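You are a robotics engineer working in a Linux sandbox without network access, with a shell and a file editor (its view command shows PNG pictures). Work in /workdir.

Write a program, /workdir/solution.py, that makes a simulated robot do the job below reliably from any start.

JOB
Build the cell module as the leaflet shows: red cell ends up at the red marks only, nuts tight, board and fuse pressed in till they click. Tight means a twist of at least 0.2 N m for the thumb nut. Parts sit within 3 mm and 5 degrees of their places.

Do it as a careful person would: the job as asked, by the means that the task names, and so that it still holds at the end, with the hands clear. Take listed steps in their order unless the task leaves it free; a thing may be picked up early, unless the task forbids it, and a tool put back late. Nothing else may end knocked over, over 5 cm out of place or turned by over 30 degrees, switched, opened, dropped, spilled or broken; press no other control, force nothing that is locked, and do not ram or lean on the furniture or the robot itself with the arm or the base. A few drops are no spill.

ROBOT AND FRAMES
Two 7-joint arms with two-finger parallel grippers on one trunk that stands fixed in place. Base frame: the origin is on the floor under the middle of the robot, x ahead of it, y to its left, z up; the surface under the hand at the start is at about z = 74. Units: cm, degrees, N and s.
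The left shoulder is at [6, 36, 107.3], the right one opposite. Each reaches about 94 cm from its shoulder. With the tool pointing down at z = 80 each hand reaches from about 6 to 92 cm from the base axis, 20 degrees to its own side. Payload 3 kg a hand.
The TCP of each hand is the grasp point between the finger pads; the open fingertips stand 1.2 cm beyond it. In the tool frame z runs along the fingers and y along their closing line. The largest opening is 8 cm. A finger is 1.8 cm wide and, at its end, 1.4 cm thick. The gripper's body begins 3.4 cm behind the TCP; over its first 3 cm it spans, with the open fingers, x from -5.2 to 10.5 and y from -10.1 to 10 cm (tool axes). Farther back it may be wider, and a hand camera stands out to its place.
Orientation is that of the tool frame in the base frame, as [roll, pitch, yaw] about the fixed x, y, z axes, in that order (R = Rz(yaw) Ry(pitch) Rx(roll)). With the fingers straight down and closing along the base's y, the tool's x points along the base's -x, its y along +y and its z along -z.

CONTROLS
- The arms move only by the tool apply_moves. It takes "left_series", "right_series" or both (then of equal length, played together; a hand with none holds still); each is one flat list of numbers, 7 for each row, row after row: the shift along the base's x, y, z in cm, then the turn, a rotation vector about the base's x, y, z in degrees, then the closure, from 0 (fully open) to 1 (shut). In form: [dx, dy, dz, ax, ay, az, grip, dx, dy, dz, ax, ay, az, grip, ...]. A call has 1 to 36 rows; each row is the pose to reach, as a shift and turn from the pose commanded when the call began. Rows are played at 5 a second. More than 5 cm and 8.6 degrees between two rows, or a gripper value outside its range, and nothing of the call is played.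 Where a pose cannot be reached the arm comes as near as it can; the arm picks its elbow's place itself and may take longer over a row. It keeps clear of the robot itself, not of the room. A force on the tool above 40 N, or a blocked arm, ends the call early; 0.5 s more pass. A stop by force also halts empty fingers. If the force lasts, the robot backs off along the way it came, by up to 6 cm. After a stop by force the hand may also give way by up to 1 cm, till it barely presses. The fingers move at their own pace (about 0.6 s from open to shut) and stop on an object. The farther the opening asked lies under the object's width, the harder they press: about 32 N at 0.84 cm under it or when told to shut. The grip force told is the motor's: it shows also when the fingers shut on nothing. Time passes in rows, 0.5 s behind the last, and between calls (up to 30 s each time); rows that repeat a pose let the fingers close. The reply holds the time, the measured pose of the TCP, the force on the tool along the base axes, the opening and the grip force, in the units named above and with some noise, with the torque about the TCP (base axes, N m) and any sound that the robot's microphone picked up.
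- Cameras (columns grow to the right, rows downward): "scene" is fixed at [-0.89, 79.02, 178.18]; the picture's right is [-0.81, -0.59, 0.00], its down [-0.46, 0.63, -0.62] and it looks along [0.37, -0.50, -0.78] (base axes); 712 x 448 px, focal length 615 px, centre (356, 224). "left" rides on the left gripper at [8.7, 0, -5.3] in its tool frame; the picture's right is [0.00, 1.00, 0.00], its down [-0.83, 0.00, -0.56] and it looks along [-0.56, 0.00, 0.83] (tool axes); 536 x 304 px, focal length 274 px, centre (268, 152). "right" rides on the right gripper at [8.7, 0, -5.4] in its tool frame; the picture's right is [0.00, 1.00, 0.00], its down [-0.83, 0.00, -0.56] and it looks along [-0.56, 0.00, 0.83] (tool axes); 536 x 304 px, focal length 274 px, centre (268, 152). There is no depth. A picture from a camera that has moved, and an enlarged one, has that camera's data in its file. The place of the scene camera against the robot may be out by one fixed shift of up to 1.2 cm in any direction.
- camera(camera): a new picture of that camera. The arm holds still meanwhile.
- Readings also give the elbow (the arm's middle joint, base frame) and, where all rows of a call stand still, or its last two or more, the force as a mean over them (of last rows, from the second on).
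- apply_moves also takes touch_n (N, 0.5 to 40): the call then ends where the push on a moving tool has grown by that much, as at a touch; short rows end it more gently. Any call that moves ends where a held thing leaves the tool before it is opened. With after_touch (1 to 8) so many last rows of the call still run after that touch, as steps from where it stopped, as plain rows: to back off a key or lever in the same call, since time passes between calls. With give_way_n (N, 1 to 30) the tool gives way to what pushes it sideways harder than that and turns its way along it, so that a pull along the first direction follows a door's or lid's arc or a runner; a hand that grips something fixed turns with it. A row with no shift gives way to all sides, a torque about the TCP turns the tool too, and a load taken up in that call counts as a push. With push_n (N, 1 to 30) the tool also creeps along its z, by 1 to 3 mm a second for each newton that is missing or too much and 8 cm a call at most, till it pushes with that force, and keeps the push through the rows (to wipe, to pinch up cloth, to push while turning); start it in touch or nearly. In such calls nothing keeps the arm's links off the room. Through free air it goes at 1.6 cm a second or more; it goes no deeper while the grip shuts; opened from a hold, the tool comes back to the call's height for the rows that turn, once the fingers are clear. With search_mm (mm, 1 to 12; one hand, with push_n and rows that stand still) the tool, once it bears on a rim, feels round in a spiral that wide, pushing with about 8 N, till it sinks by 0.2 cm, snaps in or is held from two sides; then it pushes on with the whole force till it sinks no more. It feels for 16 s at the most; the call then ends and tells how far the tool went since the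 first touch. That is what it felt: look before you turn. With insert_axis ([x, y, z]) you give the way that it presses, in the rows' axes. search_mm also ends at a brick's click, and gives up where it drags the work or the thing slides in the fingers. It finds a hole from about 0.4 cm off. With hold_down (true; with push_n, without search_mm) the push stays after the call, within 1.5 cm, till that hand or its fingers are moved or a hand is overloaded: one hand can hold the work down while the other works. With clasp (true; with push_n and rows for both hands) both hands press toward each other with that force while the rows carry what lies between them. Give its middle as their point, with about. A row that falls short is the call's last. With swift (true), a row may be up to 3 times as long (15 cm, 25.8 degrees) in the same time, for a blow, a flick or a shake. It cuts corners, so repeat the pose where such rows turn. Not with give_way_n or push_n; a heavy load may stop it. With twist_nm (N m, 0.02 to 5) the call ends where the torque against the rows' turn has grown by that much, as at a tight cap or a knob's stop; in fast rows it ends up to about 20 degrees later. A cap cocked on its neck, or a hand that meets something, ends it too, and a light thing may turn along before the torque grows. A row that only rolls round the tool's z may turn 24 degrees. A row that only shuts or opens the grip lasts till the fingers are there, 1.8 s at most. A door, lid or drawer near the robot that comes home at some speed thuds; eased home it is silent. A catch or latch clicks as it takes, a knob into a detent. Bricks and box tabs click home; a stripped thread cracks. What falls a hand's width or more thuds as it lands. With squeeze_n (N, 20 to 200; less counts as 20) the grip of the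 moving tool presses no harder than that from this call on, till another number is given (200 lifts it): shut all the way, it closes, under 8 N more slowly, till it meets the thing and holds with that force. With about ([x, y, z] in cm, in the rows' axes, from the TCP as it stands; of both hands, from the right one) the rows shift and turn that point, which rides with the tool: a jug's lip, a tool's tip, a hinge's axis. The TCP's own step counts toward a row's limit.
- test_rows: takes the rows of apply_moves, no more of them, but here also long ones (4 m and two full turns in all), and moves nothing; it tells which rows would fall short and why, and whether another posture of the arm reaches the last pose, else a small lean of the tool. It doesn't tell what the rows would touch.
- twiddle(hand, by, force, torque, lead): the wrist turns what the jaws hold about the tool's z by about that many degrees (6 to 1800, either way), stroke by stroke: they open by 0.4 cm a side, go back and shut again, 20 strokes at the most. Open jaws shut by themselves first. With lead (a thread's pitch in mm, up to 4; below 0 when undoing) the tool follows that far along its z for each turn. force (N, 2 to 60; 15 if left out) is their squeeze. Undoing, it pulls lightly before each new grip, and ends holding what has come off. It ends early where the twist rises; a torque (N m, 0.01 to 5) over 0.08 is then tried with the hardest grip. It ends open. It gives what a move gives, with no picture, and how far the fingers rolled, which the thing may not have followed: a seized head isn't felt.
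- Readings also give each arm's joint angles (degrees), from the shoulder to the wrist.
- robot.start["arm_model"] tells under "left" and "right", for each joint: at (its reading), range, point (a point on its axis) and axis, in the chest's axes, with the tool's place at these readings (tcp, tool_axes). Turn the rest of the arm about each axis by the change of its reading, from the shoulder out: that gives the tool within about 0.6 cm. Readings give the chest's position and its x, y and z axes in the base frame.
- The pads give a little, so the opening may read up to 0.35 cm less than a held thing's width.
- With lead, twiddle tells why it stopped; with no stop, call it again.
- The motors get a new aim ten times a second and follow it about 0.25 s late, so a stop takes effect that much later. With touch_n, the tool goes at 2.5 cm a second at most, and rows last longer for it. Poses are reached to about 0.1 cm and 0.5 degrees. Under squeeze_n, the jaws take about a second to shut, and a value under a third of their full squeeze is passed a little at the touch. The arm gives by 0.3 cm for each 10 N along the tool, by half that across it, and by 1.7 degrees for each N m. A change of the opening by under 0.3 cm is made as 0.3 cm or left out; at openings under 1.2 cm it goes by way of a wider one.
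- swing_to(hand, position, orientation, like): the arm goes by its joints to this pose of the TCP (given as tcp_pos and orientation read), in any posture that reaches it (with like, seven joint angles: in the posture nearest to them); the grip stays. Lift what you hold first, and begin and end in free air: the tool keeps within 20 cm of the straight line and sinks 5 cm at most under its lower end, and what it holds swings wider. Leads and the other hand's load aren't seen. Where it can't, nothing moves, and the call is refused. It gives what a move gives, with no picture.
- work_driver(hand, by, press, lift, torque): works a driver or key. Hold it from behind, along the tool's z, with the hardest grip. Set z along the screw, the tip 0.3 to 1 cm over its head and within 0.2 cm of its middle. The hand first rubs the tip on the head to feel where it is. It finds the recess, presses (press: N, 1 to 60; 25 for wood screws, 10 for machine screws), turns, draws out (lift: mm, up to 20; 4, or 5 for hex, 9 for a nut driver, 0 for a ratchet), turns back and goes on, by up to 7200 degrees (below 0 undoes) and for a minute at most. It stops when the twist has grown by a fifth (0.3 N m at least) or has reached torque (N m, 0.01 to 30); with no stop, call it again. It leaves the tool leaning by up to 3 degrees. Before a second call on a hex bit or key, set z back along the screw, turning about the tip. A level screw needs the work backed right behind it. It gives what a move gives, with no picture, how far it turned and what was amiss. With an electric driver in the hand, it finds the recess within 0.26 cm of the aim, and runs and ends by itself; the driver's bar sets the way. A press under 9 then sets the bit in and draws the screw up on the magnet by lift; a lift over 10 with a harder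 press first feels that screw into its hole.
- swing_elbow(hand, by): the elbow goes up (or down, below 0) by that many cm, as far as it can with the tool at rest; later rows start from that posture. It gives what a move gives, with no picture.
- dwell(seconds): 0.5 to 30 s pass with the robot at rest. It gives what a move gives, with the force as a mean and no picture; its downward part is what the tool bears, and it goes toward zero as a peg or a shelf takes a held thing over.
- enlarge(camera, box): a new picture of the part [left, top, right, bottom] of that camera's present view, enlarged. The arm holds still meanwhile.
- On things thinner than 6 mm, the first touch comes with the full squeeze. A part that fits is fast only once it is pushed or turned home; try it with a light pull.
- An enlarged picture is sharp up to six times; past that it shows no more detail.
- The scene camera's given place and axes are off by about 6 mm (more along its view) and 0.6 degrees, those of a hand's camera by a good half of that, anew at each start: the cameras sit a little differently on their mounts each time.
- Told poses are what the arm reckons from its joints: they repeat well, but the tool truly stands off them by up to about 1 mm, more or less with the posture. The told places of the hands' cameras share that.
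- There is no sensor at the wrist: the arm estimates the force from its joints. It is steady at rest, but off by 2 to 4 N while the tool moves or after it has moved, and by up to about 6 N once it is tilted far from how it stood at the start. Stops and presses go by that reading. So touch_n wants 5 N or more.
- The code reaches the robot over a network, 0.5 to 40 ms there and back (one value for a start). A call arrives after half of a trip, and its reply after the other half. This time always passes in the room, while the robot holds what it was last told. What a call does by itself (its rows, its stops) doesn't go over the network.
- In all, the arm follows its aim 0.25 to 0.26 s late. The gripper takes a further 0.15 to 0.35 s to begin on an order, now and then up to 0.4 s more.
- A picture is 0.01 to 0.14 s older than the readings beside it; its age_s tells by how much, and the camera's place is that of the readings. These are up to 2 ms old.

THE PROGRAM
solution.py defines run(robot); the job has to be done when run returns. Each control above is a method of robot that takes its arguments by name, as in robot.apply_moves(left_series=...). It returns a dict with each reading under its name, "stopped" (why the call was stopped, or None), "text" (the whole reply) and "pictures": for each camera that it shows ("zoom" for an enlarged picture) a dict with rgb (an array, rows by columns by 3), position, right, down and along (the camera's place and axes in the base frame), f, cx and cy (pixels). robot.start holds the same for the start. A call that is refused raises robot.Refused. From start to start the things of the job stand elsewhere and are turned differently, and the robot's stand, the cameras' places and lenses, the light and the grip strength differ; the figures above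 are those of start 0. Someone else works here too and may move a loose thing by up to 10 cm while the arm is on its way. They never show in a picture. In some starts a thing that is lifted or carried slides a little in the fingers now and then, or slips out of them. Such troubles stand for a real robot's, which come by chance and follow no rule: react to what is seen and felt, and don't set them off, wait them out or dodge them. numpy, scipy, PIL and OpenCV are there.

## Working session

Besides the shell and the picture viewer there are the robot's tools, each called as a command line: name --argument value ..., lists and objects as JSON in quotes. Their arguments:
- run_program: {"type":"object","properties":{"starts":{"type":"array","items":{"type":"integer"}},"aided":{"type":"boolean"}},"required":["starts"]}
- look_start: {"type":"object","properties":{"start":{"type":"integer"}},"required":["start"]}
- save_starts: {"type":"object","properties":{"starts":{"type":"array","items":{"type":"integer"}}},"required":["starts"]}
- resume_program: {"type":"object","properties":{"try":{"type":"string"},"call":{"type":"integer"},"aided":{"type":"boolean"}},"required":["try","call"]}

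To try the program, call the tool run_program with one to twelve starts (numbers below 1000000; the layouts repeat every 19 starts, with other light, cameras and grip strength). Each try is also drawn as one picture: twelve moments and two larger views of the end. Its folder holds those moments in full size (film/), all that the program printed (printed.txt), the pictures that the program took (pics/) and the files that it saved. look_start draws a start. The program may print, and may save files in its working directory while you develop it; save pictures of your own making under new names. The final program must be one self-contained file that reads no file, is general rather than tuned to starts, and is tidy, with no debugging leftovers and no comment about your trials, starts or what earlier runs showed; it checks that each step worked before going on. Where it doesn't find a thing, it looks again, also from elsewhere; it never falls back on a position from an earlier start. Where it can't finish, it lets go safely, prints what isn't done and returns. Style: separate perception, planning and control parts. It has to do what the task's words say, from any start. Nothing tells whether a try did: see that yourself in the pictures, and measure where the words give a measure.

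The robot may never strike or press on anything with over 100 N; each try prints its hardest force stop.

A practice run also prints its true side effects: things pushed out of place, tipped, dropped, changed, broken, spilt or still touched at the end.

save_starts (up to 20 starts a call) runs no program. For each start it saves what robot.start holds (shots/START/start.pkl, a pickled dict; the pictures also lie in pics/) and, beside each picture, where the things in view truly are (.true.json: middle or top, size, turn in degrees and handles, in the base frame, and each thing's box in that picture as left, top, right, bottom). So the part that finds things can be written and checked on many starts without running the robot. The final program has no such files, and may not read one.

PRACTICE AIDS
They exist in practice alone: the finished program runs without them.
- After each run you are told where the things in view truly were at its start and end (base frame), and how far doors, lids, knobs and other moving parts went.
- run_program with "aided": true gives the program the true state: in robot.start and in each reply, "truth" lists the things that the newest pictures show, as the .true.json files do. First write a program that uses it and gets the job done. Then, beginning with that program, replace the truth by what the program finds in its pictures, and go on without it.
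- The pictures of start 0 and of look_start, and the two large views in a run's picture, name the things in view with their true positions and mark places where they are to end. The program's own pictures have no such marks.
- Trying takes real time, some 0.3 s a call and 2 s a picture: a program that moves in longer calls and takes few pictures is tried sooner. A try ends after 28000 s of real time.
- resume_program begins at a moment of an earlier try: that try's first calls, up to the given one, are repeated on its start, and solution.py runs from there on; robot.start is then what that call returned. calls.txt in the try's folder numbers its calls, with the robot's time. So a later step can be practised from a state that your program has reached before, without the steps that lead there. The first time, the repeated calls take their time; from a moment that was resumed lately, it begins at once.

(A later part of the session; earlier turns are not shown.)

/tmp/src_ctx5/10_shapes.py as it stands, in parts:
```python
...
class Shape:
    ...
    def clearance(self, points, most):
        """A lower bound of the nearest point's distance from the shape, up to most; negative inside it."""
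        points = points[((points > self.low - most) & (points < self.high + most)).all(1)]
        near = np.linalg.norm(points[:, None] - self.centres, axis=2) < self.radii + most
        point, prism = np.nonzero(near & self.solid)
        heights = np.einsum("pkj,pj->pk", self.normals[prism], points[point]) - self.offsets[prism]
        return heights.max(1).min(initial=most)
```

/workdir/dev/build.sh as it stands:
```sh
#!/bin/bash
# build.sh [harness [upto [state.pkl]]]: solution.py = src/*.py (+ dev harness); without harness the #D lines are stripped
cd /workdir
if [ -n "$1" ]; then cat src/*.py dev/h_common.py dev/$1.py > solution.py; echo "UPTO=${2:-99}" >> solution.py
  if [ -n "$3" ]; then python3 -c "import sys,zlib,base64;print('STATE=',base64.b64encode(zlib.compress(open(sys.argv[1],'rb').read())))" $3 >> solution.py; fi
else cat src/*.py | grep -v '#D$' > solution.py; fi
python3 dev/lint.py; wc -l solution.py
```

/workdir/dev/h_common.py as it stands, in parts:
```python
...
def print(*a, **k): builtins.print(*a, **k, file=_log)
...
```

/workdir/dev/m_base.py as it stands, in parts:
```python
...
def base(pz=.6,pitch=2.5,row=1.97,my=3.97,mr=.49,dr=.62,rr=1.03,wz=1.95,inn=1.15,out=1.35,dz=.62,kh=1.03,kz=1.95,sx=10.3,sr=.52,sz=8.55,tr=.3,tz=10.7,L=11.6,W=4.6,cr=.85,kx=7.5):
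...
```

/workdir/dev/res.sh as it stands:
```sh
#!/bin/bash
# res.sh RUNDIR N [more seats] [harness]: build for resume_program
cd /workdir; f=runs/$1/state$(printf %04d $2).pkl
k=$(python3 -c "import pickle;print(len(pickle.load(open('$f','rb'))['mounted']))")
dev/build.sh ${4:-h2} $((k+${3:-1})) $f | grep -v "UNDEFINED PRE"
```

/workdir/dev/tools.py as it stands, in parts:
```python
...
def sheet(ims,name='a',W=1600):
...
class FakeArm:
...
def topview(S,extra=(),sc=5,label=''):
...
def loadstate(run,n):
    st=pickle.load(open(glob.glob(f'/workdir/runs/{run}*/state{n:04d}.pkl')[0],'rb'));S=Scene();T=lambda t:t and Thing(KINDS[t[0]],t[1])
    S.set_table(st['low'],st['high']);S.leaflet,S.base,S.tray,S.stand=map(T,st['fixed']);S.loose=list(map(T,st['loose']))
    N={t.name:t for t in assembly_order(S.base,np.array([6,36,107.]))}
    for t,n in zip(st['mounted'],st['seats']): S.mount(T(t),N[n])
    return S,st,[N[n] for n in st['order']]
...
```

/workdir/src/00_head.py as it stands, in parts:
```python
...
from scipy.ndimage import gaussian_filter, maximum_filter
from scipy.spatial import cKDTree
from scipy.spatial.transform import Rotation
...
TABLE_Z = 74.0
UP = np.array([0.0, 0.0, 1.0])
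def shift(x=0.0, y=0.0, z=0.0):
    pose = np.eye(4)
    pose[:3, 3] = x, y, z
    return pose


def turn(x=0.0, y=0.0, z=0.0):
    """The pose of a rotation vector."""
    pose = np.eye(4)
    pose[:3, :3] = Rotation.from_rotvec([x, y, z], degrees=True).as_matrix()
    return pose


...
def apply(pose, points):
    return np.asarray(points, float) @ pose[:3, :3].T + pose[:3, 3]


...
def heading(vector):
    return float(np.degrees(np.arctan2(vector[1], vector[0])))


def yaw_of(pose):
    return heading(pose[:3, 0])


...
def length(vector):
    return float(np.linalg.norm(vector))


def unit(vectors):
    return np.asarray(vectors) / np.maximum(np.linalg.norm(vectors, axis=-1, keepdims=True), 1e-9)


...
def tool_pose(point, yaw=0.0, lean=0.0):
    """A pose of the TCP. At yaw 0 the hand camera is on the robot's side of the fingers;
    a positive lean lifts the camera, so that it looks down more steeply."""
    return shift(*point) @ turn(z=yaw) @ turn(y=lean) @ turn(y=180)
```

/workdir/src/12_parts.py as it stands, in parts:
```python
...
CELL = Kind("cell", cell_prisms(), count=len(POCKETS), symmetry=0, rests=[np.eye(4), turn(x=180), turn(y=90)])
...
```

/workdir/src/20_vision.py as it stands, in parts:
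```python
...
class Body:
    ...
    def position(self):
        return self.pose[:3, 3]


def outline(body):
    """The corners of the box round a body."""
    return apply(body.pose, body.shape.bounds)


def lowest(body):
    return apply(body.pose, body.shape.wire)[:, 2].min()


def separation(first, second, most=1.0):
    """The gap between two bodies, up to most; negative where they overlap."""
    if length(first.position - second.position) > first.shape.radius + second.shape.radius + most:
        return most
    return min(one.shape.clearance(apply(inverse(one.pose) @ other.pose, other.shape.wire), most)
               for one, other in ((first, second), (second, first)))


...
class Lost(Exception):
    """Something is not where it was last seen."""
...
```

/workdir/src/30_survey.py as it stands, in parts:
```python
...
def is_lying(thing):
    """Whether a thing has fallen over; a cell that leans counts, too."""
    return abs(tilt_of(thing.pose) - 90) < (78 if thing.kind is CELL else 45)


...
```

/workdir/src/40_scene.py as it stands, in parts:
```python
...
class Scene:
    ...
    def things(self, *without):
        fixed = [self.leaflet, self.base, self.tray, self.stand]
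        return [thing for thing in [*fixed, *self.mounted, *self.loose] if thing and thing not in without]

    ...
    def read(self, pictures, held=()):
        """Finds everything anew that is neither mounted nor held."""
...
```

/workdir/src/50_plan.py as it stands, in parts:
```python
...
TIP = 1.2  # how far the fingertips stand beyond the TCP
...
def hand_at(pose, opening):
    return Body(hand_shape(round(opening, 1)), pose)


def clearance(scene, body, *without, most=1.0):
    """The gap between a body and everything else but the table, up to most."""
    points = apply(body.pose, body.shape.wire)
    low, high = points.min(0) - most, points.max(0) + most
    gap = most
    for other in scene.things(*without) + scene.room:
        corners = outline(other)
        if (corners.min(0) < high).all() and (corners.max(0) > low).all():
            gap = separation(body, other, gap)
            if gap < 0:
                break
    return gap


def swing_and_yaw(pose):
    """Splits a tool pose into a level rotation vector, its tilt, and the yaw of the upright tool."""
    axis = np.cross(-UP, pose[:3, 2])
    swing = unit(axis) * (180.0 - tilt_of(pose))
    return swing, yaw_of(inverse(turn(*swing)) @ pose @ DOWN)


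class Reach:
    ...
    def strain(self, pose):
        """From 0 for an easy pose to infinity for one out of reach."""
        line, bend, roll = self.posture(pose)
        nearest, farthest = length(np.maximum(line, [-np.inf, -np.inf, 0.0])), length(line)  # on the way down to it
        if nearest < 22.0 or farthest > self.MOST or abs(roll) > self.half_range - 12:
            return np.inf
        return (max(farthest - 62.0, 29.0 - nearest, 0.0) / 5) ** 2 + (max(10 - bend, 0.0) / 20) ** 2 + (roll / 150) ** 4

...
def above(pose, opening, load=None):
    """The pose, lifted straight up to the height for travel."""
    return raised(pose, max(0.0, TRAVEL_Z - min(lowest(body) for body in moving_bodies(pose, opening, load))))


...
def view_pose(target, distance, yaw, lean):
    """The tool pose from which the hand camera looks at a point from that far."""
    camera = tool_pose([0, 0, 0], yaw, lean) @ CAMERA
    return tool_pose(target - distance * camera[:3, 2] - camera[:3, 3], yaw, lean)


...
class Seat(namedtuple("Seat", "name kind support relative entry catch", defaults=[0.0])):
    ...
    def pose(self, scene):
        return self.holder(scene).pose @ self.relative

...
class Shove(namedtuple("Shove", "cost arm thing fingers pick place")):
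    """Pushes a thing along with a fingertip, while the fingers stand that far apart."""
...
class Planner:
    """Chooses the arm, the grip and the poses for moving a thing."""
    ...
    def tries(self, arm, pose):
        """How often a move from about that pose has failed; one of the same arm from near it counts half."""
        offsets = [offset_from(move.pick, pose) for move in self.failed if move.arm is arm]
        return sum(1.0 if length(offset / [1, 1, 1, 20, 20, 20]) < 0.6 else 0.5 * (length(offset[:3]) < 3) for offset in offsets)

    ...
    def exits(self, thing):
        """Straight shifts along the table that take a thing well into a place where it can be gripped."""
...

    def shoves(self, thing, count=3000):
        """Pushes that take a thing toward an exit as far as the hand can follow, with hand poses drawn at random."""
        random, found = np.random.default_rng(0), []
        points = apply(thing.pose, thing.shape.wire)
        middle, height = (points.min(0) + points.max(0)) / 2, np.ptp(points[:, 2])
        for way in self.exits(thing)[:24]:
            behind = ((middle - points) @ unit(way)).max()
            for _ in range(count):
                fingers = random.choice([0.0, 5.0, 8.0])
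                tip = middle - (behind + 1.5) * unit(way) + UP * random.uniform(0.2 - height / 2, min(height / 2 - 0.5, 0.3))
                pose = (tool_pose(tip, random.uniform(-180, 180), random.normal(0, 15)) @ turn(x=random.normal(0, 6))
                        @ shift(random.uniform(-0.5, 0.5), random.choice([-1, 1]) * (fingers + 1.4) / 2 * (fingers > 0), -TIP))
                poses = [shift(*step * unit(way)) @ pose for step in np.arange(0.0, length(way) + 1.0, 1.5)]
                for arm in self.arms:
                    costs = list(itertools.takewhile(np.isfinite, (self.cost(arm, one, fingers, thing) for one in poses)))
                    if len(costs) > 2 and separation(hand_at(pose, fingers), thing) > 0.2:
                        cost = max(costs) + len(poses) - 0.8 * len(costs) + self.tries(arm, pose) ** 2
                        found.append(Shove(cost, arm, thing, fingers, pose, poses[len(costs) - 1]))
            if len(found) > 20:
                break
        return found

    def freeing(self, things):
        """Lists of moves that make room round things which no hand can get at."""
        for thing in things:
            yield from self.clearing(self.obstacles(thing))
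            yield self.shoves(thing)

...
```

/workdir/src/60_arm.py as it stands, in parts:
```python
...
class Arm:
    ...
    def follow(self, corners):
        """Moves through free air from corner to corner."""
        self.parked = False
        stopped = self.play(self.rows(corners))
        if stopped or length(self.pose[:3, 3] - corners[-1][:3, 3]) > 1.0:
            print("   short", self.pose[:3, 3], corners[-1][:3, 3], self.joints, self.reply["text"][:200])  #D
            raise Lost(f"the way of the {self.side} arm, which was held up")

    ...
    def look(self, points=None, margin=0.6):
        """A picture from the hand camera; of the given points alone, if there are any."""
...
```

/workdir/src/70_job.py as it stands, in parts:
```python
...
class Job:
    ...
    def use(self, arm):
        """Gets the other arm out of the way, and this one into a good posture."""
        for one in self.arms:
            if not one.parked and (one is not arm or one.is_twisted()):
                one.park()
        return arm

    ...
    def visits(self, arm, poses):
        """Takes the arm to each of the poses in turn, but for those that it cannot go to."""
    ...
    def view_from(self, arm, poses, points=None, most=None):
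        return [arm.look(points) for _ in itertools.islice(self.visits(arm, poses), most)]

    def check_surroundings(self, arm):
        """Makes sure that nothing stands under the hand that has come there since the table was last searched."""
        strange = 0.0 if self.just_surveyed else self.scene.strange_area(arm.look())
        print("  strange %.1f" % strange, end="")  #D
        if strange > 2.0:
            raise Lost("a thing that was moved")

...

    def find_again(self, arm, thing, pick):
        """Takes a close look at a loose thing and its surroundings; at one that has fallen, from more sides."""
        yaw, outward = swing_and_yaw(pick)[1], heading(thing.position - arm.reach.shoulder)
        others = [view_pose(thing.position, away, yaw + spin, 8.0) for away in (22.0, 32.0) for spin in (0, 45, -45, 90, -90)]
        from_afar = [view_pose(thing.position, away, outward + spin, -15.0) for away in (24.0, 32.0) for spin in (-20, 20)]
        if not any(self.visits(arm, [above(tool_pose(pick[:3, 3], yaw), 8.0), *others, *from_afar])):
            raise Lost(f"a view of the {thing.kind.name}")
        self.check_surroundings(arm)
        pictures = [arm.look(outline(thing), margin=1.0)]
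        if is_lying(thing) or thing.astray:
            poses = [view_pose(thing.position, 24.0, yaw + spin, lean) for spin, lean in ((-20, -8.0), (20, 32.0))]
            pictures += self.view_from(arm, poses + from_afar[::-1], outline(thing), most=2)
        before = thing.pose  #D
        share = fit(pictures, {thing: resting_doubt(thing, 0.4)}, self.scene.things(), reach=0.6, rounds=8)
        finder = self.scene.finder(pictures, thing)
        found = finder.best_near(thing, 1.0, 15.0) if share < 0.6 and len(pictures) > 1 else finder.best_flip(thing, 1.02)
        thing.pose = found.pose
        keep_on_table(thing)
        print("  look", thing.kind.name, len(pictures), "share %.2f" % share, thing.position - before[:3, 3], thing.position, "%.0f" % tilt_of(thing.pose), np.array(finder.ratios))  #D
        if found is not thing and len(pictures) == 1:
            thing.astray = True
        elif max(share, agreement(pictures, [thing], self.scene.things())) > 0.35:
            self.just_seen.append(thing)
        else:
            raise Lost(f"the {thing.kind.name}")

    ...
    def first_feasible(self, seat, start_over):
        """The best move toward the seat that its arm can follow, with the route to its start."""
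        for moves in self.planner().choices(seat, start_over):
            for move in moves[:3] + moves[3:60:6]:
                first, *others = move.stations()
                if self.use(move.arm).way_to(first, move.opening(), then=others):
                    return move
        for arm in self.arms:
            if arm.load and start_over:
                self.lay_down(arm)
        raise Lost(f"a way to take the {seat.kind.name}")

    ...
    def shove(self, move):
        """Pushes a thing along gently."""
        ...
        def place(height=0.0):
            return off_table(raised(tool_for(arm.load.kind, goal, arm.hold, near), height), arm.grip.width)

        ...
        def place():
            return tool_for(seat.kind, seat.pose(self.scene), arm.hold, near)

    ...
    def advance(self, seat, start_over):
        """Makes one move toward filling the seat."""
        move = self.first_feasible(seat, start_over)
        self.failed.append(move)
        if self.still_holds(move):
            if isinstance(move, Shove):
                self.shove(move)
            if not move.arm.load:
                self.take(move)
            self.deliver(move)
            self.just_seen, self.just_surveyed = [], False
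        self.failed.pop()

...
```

```bash
cd /workdir; awk '/^== 1[12] /{f=1} f' runs/062_start50/log.txt | cut -c1-230 | grep -v shares | head -80
```

```text
== 11  cell 2 of the short row call 508 real 558
  strange 0.0  [109]  look cell 3 share 0.81 [ 0.04 -0.01 -0.08] [78.79 25.96 75.07] 90 [0.56]
  gripped left 2.06 [ 0.   0.  -2.4] 2 [  2.1 360.  -30.    0.    0.    0.    0.    0. ] [ 0.   -0.11 -0.02]
  [110]  hold 1.00 [ 0.04 -0.01  0.  ] [-0.01 -0.04 -0.02]
  strange 0.0  put down False 0.14112531256864713
== 11  cell 2 of the short row call 535 real 577
   unwind left [61.0, -0.6, -77.9, 112.2, -0.4, 67.6, -16.7]
  strange 0.0  [111]  look cell 1 share 0.91 [-0.02 -0.05  0.01] [ 54.98 -10.05  77.51] 180 [0.48]
  gripped right 2.04 [ 0.   0.  -3.4] None [ 2.1 90.   0.   0.   0.   0.   0.   0. ] [-0.   -0.05 -0.01]
  [112]  place base 1 0.99 [-0.02  0.01 -0.    0.   -0.    0.  ]
  [113]  hold 0.98 [0.03 0.01 0.03] [0.01 0.37 0.  ]
  [114]  place base 1 0.94 [ 0.03 -0.01 -0.   -0.   -0.   -0.01]
  seat False -0.03 [1.1, -0.2, 0.3] [0.03 0.04]
  [115]  inspect 1 0.94 cell [-0.01 -0.03  0.06 -0.36  0.63  0.02]
== 12  cell 1 of the short row call 561 real 595
Looking again for a way to take the cell.
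== recover 1 call 561
   loose [('clamp bar', 59.3, -58.1, 74.0, 0), ('long strip', 45.3, -42.6, 74.0, 0), ('short strip', 46.4, -24.8, 74.0, 0), ('cell', 72.1, -13.5, 75.0, 90), ('board', 59.7, -31.5, 74.1, 0), ('fuse', 85.1, -47.5, 74.5, 83), ('nut',
== 12  cell 1 of the short row call 583 real 679
Looking again for a way to take the cell.
== recover 2 call 583
   loose [('clamp bar', 59.3, -58.1, 74.0, 1), ('long strip', 45.3, -42.6, 74.0, 0), ('short strip', 46.4, -24.8, 74.0, 0), ('cell', 72.1, -13.4, 75.0, 90), ('board', 59.7, -31.5, 74.1, 0), ('fuse', 85.1, -47.5, 74.6, 82), ('nut',
== 12  cell 1 of the short row call 608 real 753
Looking again for a way to take the cell.
== recover 3 call 608
   loose [('clamp bar', 59.3, -58.1, 74.0, 1), ('long strip', 45.3, -42.6, 74.0, 0), ('short strip', 46.4, -24.8, 74.0, 0), ('cell', 72.1, -13.4, 75.0, 90), ('board', 59.7, -31.4, 74.0, 0), ('fuse', 85.1, -47.5, 74.5, 83), ('nut',
== 12  cell 1 of the short row call 626 real 812
Looking again for a way to take the cell.
== recover 4 call 626
   loose [('clamp bar', 59.3, -58.1, 74.0, 1), ('long strip', 45.3, -42.6, 74.0, 0), ('short strip', 46.4, -24.8, 74.0, 0), ('cell', 72.1, -13.5, 75.0, 90), ('board', 59.7, -31.5, 74.1, 0), ('fuse', 85.2, -47.5, 74.5, 84), ('nut',
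== 12  cell 1 of the short row call 648 real 874
Looking again for a way to take the cell.
== recover 5 call 648
   loose [('clamp bar', 59.3, -58.1, 74.0, 1), ('long strip', 45.3, -42.6, 74.0, 0), ('short strip', 46.4, -24.8, 74.0, 0), ('cell', 72.1, -13.4, 75.0, 89), ('board', 59.7, -31.4, 74.1, 0), ('fuse', 85.2, -47.5, 74.5, 83), ('nut',
== 12  cell 1 of the short row call 673 real 938
Looking again for a way to take the cell.
== recover 6 call 673
   loose [('clamp bar', 59.3, -58.1, 74.0, 1), ('long strip', 45.3, -42.6, 74.0, 0), ('short strip', 46.4, -24.8, 74.0, 0), ('cell', 72.1, -13.4, 75.0, 90), ('board', 59.7, -31.4, 74.1, 0), ('fuse', 85.2, -47.5, 74.5, 83), ('nut',
== 12  cell 1 of the short row call 691 real 996
Looking again for a way to take the cell.
== recover 7 call 691
   loose [('clamp bar', 59.2, -58.1, 74.0, 0), ('long strip', 45.3, -42.6, 74.0, 0), ('short strip', 46.4, -24.8, 74.0, 0), ('cell', 72.1, -13.4, 75.0, 90), ('board', 59.7, -31.5, 74.1, 0), ('fuse', 85.1, -47.5, 74.5, 83), ('nut',
== 12  cell 1 of the short row call 713 real 1057
Looking again for a way to take the cell.
```

```bash
cd /workdir; cat > /tmp/t.py <<'EOF'
exec(open('/workdir/dev/tools.py').read())
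S,st,seats=loadstate('062_start50',583);arms=[FakeArm(s) for s in('left','right')]
t=[t for t in S.loose if t.kind is CELL][0]
print(t.pose.round(2),S.leaflet.pose.round(2),S.base.position,yaw_of(S.base.pose))
P=Planner(S,arms,[]);t0=time.time()
print(clearance(S,t,t),P.exits(t),time.time()-t0)
sheet([topview(S,[],sc=9,label='')])
EOF
python3 /tmp/t.py; sed -n 1,44p src/12_parts.py; grep -n "def separation" -B2 -A22 src/10_shapes.py; grep -n "def hunt" -A26 src/*.py; grep -n "def tool_pose" -A6 src/*.py
```

```text
[[ -0.01   1.    -0.01  72.06]
 [ -0.    -0.01  -1.   -13.47]
 [ -1.    -0.01   0.    75.  ]
 [  0.     0.     0.     1.  ]] [[  1.    -0.     0.    73.03]
 [  0.     1.     0.   -19.34]
 [ -0.    -0.     1.    74.06]
 [  0.     0.     0.     1.  ]] [ 64.886 -13.56   74.017] -94.47676297467301
0.2198010170966448 [array([ -1.882, -17.901,   0.   ]), array([-0.733, 20.987,  0.   ]), array([ -3.647, -20.681,   0.   ])] 5.332064151763916


PITCH, ROW_Y, POCKET_FLOOR, POCKET_RIM = 2.48, 1.955, 0.6, 2.0
STUD_X, BAR_Z, STUD_TOP, THREAD_PITCH = 10.22, 8.52, 10.8, 0.1
CELL_LENGTH, CELL_RADIUS, CELL_FOOT = 7.0, 1.04, 0.73
STRIP_HEIGHT, STRIP_WIDTH = 1.38, 2.78
BAR_HEIGHT, BAR_WIDTH, BOARD_X, PAD_TOP, HOLDER_X, HOLDER_TOP = 0.9, 4.82, -2.03, 1.13, 5.59, 2.1
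NUT_HEIGHT, NUT_RADIUS, BOARD_HEIGHT, BOARD_WIDTH = 1.4, 1.27, 1.3, 3.4
FUSE_WIDTH, FUSE_HEIGHT, FUSE_THICKNESS, BLADE_LENGTH = 2.9, 2.0, 0.9, 1.1
TRAY_FLOOR, STAND_TOP = 0.4, 1.56

Pocket = namedtuple("Pocket", "x y red_up")
POCKETS = [Pocket((place - 3) * PITCH, y, place % 2 == 0)
           for y, count in ((-ROW_Y, 7), (ROW_Y, 6)) for place in range(count)]


def base_prisms():
    """x runs toward the end with the yellow key, and the key is on the short row's side."""
    prisms = [*blunt(box(-11.6, 11.6, -4.58, 4.58, 0.0, POCKET_FLOOR, "plate", corner=1.0)),
              box(6.48, 8.52, 0.94, 2.98, POCKET_FLOOR, 2.04, "yellow", corner=0.12)]
    inner, outer = 1.14, 1.36
    for x, y, red_up in POCKETS:
        prisms += [disc(x, y, 0.65, CELL_FOOT - FILM, CELL_FOOT, "plate"),
                   disc(x, np.sign(y) * 3.95, 0.5, 0.68, 0.68 + FILM, "red" if red_up else "black"),
                   box(x + inner, x + outer, y - inner, y + inner, POCKET_FLOOR, POCKET_RIM, "wall")]
        prisms += blunt(disc(x, y, 1.03, 0.68, 0.68 + FILM, "red" if red_up else "wall"))
    for y, last in ((-ROW_Y, 3 * PITCH), (ROW_Y, 2 * PITCH)):
        first = -3 * PITCH
        prisms += [box(first - outer, last + outer, y - outer, y - inner, POCKET_FLOOR, POCKET_RIM, "wall"),
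                   box(first - outer, last + outer, y + inner, y + outer, POCKET_FLOOR, POCKET_RIM, "wall"),
                   box(first - outer, first - inner, y - inner, y + inner, POCKET_FLOOR, POCKET_RIM, "wall")]
    for x in (-STUD_X, STUD_X):
        prisms += [disc(x, 0, 0.53, POCKET_FLOOR, BAR_Z, "steel"), disc(x, 0, 0.32, BAR_Z, STUD_TOP, "steel")]
    return prisms


def cell_prisms():
    """The origin is the cell's middle, and z points to its red end."""
    return [disc(0, 0, CELL_RADIUS, -3.49, 2.34, "green"), disc(0, 0, CELL_RADIUS, 2.34, 3.5, "red"),
            disc(0, 0, 0.79, -3.49 - FILM, -3.49, "silver"), *blunt(disc(0, 0, 0.5, 3.5, 3.5 + FILM, "silver"))]


def strip_prisms(half, first_link, paint):
    prisms = [box(-half, half, -STRIP_WIDTH / 2, STRIP_WIDTH / 2, 0.0, STRIP_HEIGHT - 0.04, paint, corner=0.1)]
src/30_survey.py:92:def hunt(canvases, body, spreads, count=1200):
src/30_survey.py-93-    """The pose that explains the pictures best, of many drawn ever more closely round the best so far."""
src/30_survey.py-94-    random, (points, paints, normals) = np.random.default_rng(0), body.shape.skin
src/30_survey.py-95-    used, layer = np.unique(paints, return_inverse=True)
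src/30_survey.py-96-    rewards, poses = [canvas.rewards(used) for canvas in canvases], body.pose[None]
src/30_survey.py-97-    for scale in 0.65 ** np.arange(9):
src/30_survey.py-98-        steps = scale * random.multivariate_normal(np.zeros(6), spreads, count)
src/30_survey.py-99-        changes = np.tile(np.eye(4), (count, 1, 1))
src/30_survey.py-100-        changes[:, :3, :3], changes[:, :3, 3] = Rotation.from_rotvec(steps[:, 3:], degrees=True).as_matrix(), steps[:, :3]
src/30_survey.py-101-        poses = np.vstack([poses, poses[np.arange(count) % len(poses)] @ changes])
src/30_survey.py-102-        axes = poses[:, :3, :3].transpose(0, 2, 1)
src/30_survey.py-103-        spots, facing, scores = points @ axes + poses[:, None, :3, 3], normals @ axes, 0.0
src/30_survey.py-104-        for canvas, reward in zip(canvases, rewards):
src/30_survey.py-105-            (rows, columns, seen), back = canvas.sight(spots), canvas.eye - spots
src/30_survey.py-106-            area = np.maximum((back * facing).sum(-1), 0) / np.square(back).sum(-1) ** 1.5 * canvas.picture.focal ** 2
src/30_survey.py-107-            worth = reward[rows, columns, layer]
src/30_survey.py-108-            scores = scores + (seen * area * np.maximum(worth, (1.1 - scale) * worth)).sum(1)
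src/30_survey.py-109-        poses = poses[np.argsort(-scores)[:40]]
src/30_survey.py-110-    return poses[0]
src/30_survey.py-111-
src/30_survey.py-112-
src/30_survey.py-113-class Finder:
src/30_survey.py-114-    """Searches a top view, made of several pictures, for things that those drawn so far leave unexplained."""
src/30_survey.py-115-
src/30_survey.py-116-    def __init__(self, pictures, stride=1):
src/30_survey.py-117-        self.pictures, self.canvases, self.drawn = pictures, [Canvas(picture, stride) for picture in pictures], []
src/30_survey.py-118-        self.low, self.high = MAP_LOW, MAP_HIGH
src/00_head.py:93:def tool_pose(point, yaw=0.0, lean=0.0):
src/00_head.py-94-    """A pose of the TCP. At yaw 0 the hand camera is on the robot's side of the fingers;
src/00_head.py-95-    a positive lean lifts the camera, so that it looks down more steeply."""
src/00_head.py-96-    return shift(*point) @ turn(z=yaw) @ turn(y=lean) @ turn(y=180)
src/00_head.py-97-
```

View /workdir/v/a.png

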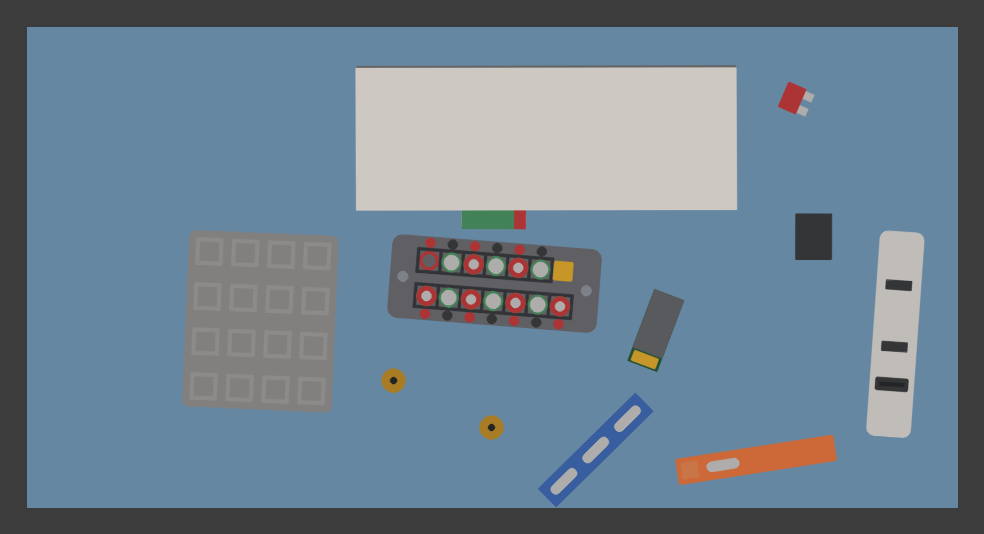

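```bash
cd /workdir; grep -n "def separation" -B22 -A16 src/*.py | cut -d- -f3- | cut -c1-160; cat dev/tools.py | grep -n "class FakeArm" -A12
```

```text
class Body:
    """A shape at a pose."""

    def __init__(self, shape, pose):
        self.shape, self.pose = shape, pose

    @property
    def position(self):
        return self.pose[:3, 3]


def outline(body):
    """The corners of the box round a body."""
    return apply(body.pose, body.shape.bounds)


def lowest(body):
    return apply(body.pose, body.shape.wire)[:, 2].min()


src/20_vision.py:47:def separation(first, second, most=1.0):
    """The gap between two bodies, up to most; negative where they overlap."""
    if length(first.position - second.position) > first.shape.radius + second.shape.radius + most:
        return most
    return min(one.shape.clearance(apply(inverse(one.pose) @ other.pose, other.shape.wire), most)
               for one, other in ((first, second), (second, first)))


def doubt(pose, spreads, pivot=None):
    """Spreads along and about the outer axes as a covariance of steps in the pose's own axes."""
    effect = np.eye(6)
    if pivot is not None:
        effect[:3, 3:] = np.radians(np.cross(np.eye(3), pose[:3, 3] - pivot)).T
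    effect = np.kron(np.eye(2), pose[:3, :3].T) @ effect
    return effect @ np.diag(np.square(spreads)) @ effect.T


88:class FakeArm:
89-    def __init__(s,side):
90-        st=pickle.load(open('/workdir/shots/0/start.pkl','rb'));s.side=side;s.parked=False;s.load=None
91-        s.reach=Reach(st['arm_model'][side],np.array(st['chest position']))
92-def loadscene(s):
93-    lo,hi,T=pickle.load(open('/workdir/dev/scenes.pkl','rb'))[s];S=Scene();S.set_table(lo,hi)
94-    K={k.name:k for k in globals().values() if isinstance(k,Kind)}
95-    for n,p in T:
96-        t=Thing(K[n],p);a={'leaflet':'leaflet','base':'base','tray':'tray','fuse stand':'stand'}.get(n)
97-        if a: setattr(S,a,t)
98-        else: S.loose.append(t)
99-    return S
100-def topview(S,extra=(),sc=5,label=''):
```

```bash
cd /workdir; head -20 src/00_head.py | grep import; cat > /tmp/e.py <<'EOF'
import sys;sys.path.insert(0,'/workdir/dev');from ed import *
cut('50','def clearance(scene, body, *without, most=1.0):','def swing_and_yaw(pose):','''def gaps_round(scene, body, without, most):
    """The gaps, up to most, between a body and the things near it."""
    points = apply(body.pose, body.shape.wire)
    low, high = points.min(0) - most, points.max(0) + most
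    for other in scene.things(*without) + scene.room:
        corners = outline(other)
        if (corners.min(0) < high).all() and (corners.max(0) > low).all():
            yield separation(body, other, most)


def clearance(scene, body, *without, most=1.0):
    """The gap between a body and everything else but the table, up to most."""
    least = most
    for gap in gaps_round(scene, body, without, most):
        least = min(least, gap)
        if least < 0:
            break
    return least


''')
cut('50','    def shoves(self, thing, count=3000):','    def freeing(self, things):','''    def pushing_pose(self, thing, way, fingers, side):
        """The least cramped pose from which a fingertip can push the thing that way, or None if it would miss the thing."""
        ahead, points = unit(way), apply(thing.pose, thing.shape.wire)
        middle = np.append((points.min(0) + points.max(0))[:2] / 2, points[:, 2].min())
        behind = middle - (((middle - points) @ ahead).max() + 1.6) * ahead

        def pose_of(numbers):
            yaw, lean, roll, aside, height = numbers
            return (tool_pose(behind + aside * np.cross(UP, ahead) + height * UP, yaw, lean) @ turn(x=roll)
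                    @ shift(0.0, side * (fingers + 1.4) / 2, -TIP))

        def miss(pose):
            first, later = (hand_at(shift(*step * ahead) @ pose, fingers) for step in (0.0, 1.7))
            return max(0.25 - separation(first, thing), separation(later, thing) + 0.35, TABLE_Z + 0.15 - lowest(first), 0.0)

        def cramp(numbers):
            pose = pose_of(numbers)
            total = 3 * miss(pose) + 0.02 * min(5.0, *(arm.reach.strain(pose) + self.tries(arm, pose) for arm in self.arms))
            for step, weight in ((0.0, 1.0), (2.0, 1.0), (4.0, 0.5), (7.0, 0.1), (11.0, 0.05)):
                hand = hand_at(shift(*step * ahead) @ pose, fingers)
                total += weight * sum(0.4 - gap for gap in gaps_round(self.scene, hand, [thing], 0.4))
            return total

        limits = [(-180, 180), (-35, 35), (-42, 42), (-1.2, 1.2), (0.2, 2.0)]
        best = pose_of(differential_evolution(cramp, limits, popsize=8, maxiter=30, seed=len(self.failed), polish=False).x)
        return best if miss(best) < 0.05 else None

    def shoves(self, thing):
        """Pushes that take a thing toward an exit as far as the hand can follow."""
        ways, found = [], []
        for way in self.exits(thing):
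            ways += [way] if all(unit(way) @ unit(other) < 0.95 for other in ways) else []
        for way, (fingers, side) in itertools.product(ways[:5], ((0.0, 0), (8.0, 1), (8.0, -1))):
            pose = self.pushing_pose(thing, way, fingers, side)
            poses = [shift(*step * unit(way)) @ pose for step in np.arange(0.0, length(way) + 1.0, 1.5) if pose is not None]
            for arm in self.arms:
                costs = list(itertools.takewhile(np.isfinite, (self.cost(arm, one, fingers, thing) for one in poses)))
                if len(costs) > 2:
                    cost = max(costs) + len(poses) - 0.8 * len(costs) + self.tries(arm, pose) ** 2
                    found.append(Shove(cost, arm, thing, fingers, pose, poses[len(costs) - 1]))
        return found

''')
sub('00','from scipy.spatial import cKDTree','from scipy.optimize import differential_evolution\nfrom scipy.spatial import cKDTree')
EOF
python3 /tmp/e.py; cat > dev/t_shove.py <<'EOF'
exec(open('/workdir/dev/tools.py').read())
ims=[]
for run,n,dx in [('062_start50',583,0),('036_start11',477,0),('036_start11',477,1)]:
    S,st,seats=loadstate(run,n);arms=[FakeArm(s) for s in('left','right')]
    t=[t for t in S.loose if t.kind is CELL][0]
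    if dx: t.pose=shift(S.leaflet.position[0]-0.95,S.base.position[1],75.04)@turn(x=90)
    P=Planner(S,arms,[]);t0=time.time()
    ms=sorted(P.shoves(t),key=lambda m:m.cost);print(run,t.position,S.leaflet.position[0]-S.base.position[0],'%.0fs'%(time.time()-t0))
    for m in ms[:6]:
        print('  ',round(m.cost,1),m.arm.side,m.pick[:3,3],m.place[:3,3],m.fingers,swing_and_yaw(m.pick),'%.2f %.2f'%(clearance(S,hand_at(m.pick,m.fingers),t),lowest(hand_at(m.pick,m.fingers))))
    ims.append(topview(S,[hand_at(m.pick,m.fingers) for m in ms[:1]],sc=7))
sheet(ims)
EOF
python3 dev/t_shove.py
```

```text
import copy
import functools
import itertools
from collections import namedtuple
import cv2
import numpy as np
from scipy.linalg import block_diag
from scipy.ndimage import gaussian_filter, maximum_filter
from scipy.spatial import cKDTree
from scipy.spatial.transform import Rotation
062_start50 [ 72.064 -13.468  75.   ] 8.139987245379842 196s
   6.2 right [71.485 -5.056 79.633] [ 70.231 -16.991  79.633] 8.0 (array([35.107,  2.264, -0.   ]), 1.6856071872038203) 0.42 75.52
   7.0 right [ 70.939 -12.555  77.718] [ 69.842 -22.997  77.718] 8.0 (array([-10.756,   2.871,   0.   ]), -7.051946612880705) 0.40 75.48
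   7.5 right [ 71.078 -22.812  78.376] [70.555 -7.821 78.376] 8.0 (array([-16.162,   4.981,   0.   ]), -3.4707612149015783) 0.40 75.64
   9.5 right [ 71.05  -14.675  78.403] [70.631 -2.682 78.403] 8.0 (array([20.536,  4.305, -0.   ]), 3.530775253264254) 0.40 75.32
036_start11 [65.85   0.649 75.042] 9.232470973916314 173s
   8.8 right [64.916  1.363 77.538] [ 64.392 -13.628  77.538] 8.0 (array([-7.246,  7.4  ,  0.   ]), -4.154732114586838) 0.46 75.52
   8.8 left [64.651 -8.158 78.891] [65.435 -0.699 78.891] 8.0 (array([-23.607,  10.704,   0.   ]), -0.28829669429527166) 0.49 75.50
   9.3 right [64.427 -0.678 78.749] [65.054  5.289 78.749] 8.0 (array([24.788,  6.58 , -0.   ]), 7.993102304198016) 0.43 75.30
   9.8 right [64.77  -4.597 76.926] [65.397  1.37  76.926] 0.0 (array([11.396,  8.752, -0.   ]), -5.596387889881355) 0.42 75.36
   10.1 left [64.916  1.363 77.538] [ 64.392 -13.628  77.538] 8.0 (array([-7.246,  7.4  ,  0.   ]), -4.154732114586838) 0.46 75.52
   10.7 left [64.427 -0.678 78.749] [65.054  5.289 78.749] 8.0 (array([24.788,  6.58 , -0.   ]), 7.993102304198016) 0.43 75.30
036_start11 [67.298 -5.315 75.04 ] 9.232470973916314 181s
   6.3 right [65.775 -4.198 78.047] [ 64.521 -16.132  78.047] 8.0 (array([-13.236,   7.117,   0.   ]), -13.464738540638338) 0.41 75.48
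   6.7 right [66.409  3.434 79.314] [65.155 -8.501 79.314] 8.0 (array([29.449,  5.202, -0.   ]), 5.683993486843078) 0.40 75.56
   7.9 left [65.775 -4.198 78.047] [ 64.521 -16.132  78.047] 8.0 (array([-13.236,   7.117,   0.   ]), -13.464738540638338) 0.41 75.48
   9.5 left [ 67.102 -14.007  79.198] [66.579  0.984 79.198] 8.0 (array([-28.313,   0.404,   0.   ]), 8.740332287745881) 0.39 75.55
   10.1 right [65.877 -6.717 78.567] [65.458  5.275 78.567] 8.0 (array([23.391,  7.497, -0.   ]), 8.785078074387949) 0.41 75.20
   11.3 right [ 67.102 -14.007  79.198] [66.579  0.984 79.198] 8.0 (array([-28.313,   0.404,   0.   ]), 8.740332287745881) 0.39 75.55
```

```bash
cd /workdir; cat > /tmp/e.py <<'EOF'
import sys;sys.path.insert(0,'/workdir/dev');from ed import *
cut('50','        def miss(pose):','            for step, weight in','''        def misses(pose):
            """By how much the hand is too near the thing at first, bears too little on it later, and is too low."""
            first, later = (hand_at(shift(*step * ahead) @ pose, fingers) for step in (0.0, 1.7))
            return np.array([0.25 - separation(first, thing), separation(later, thing) + 0.65, TABLE_Z + 0.15 - lowest(first)])

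        def cramp(numbers):
            pose = pose_of(numbers)
            total = np.maximum(misses(pose), 0.0) @ [4.0, 1.5, 4.0]
            total += 0.02 * min(5.0, *(arm.reach.strain(pose) + self.tries(arm, pose) for arm in self.arms))
''')
sub('50','return best if miss(best) < 0.05 else None','return best if (misses(best) < [0.05, 0.35, 0.05]).all() else None')
sub('50','''poses[len(costs) - 1]))
        return found''','''poses[len(costs) - 1]))
            if len(found) >= 4:
                break
        return found''')
cut('70','    def find_again(self, arm, thing, pick):','        before = thing.pose  #D','''    def find_again(self, arm, thing, pick):
        """Takes a close look at a loose thing and its surroundings; at one that has fallen, from more sides."""
        yaw, outward = swing_and_yaw(pick)[1], heading(thing.position - arm.reach.shoulder)
        others = [view_pose(thing.position, away, yaw + spin, 8.0) for away in (22.0, 32.0) for spin in (0, 45, -45, 90, -90)]
        from_afar = [view_pose(thing.position, away, outward + spin, -15.0) for away in (24.0, 32.0) for spin in (-20, 20)]
        all_round = [view_pose(thing.position, away, yaw + spin, lean) for away in (20.0, 30.0, 42.0)
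                     for lean in (20.0, 0.0, 40.0, -20.0) for spin in sorted(range(-150, 181, 30), key=abs)]
        poses = [above(tool_pose(pick[:3, 3], yaw), 8.0), *others, *from_afar, *all_round]
        arm = next((one for one in sorted(self.arms, key=lambda one: one is not arm) if any(self.visits(one, poses))), None)
        if not arm:
            raise Lost(f"a view of the {thing.kind.name}")
        self.check_surroundings(arm)
        pictures = [arm.look(outline(thing), margin=1.0)]
        if is_lying(thing) or thing.astray:
            poses = [view_pose(thing.position, 24.0, yaw + spin, lean) for spin, lean in ((-20, -8.0), (20, 32.0))]
            pictures += self.view_from(arm, poses + from_afar[::-1] + all_round[::-7], outline(thing), most=2)
''')
sub('70','''            if isinstance(move, Shove):
                self.shove(move)''','''            self.use(move.arm)
            if isinstance(move, Shove):
                self.shove(move)''')
EOF
python3 /tmp/e.py; dev/res.sh 062_start50 583 2
```

```text
2593 solution.py
```

resume_program --try "062_start50" --call 583 --aided true

```text
start 50: the program ran to its end; ended at 1246 s after 169 calls; force stops 0; side effects: none; picture: runs/063_start50/film.png
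truly, at the start (base frame, cm): battery base middle [64.8, -13.6, 79.4], turned -95.0 degrees; battery cell middle [63.3, 14.4, 77.9], turned 87.0 degrees; battery cell middle [53.1, 10.8, 77.9], turned 134.0 degrees; battery cell middle [68.1, 10.1, 77.9], turned -179.0 degrees; battery cell middle [58.3, 14.6, 77.9], turned -132.0 degrees; battery cell middle [52.7, 26.7, 77.5], turned -144.0 degrees; battery cell middle [62.9, 6.4, 77.9], turned -38.0 degrees; battery cell middle [57.9, 6.6, 77.9], turned 9.0 degrees; battery cell middle [73.1, 26.4, 77.5], turned -113.0 degrees; battery cell middle [53.0, 6.8, 77.9], turned 103.0 degrees; battery cell middle [69.8, 0.0, 75.5], turned -150.0 degrees; battery cell middle [58.1, 10.6, 77.9], turned -163.0 degrees; battery cell middle [48.3, 19.5, 77.5], turned -33.0 degrees; battery cell middle [63.5, 18.4, 77.9], turned -69.0 degrees; long contact strip middle [45.2, -42.6, 74.7], turned -81.0 degrees; short contact strip middle [46.3, -24.8, 74.7], turned 134.0 degrees
truly, at the end (base frame, cm): battery base middle [64.8, -13.6, 79.4], turned -95.0 degrees; battery cell middle [63.4, -6.0, 78.2], turned 68.0 degrees; battery cell middle [67.4, -6.4, 78.2], turned 157.0 degrees; battery cell middle [62.6, -15.9, 78.2], turned 162.0 degrees; battery cell middle [66.4, -18.7, 78.2], turned -167.0 degrees; battery cell middle [66.6, -16.3, 78.2], turned -178.0 degrees; battery cell middle [62.5, -18.4, 78.2], turned -56.0 degrees; battery cell middle [62.2, -20.9, 78.2], turned -11.0 degrees; battery cell middle [67.2, -8.8, 78.2], turned 140.0 degrees; battery cell middle [63.3, -8.5, 78.2], turned 99.0 degrees; battery cell middle [66.9, -11.3, 78.2], turned 46.0 degrees; battery cell middle [62.9, -13.4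, 78.2], turned 178.0 degrees; battery cell middle [63.1, -11.0, 78.2], turned -53.0 degrees; battery cell middle [66.8, -13.8, 78.2], turned -88.0 degrees; long contact strip middle [45.2, -42.6, 74.7], turned -81.0 degrees; short contact strip middle [66.9, -12.5, 81.8], turned 85.0 degrees
END call 752 real 537 recoveries 2 ['orange strip']
```

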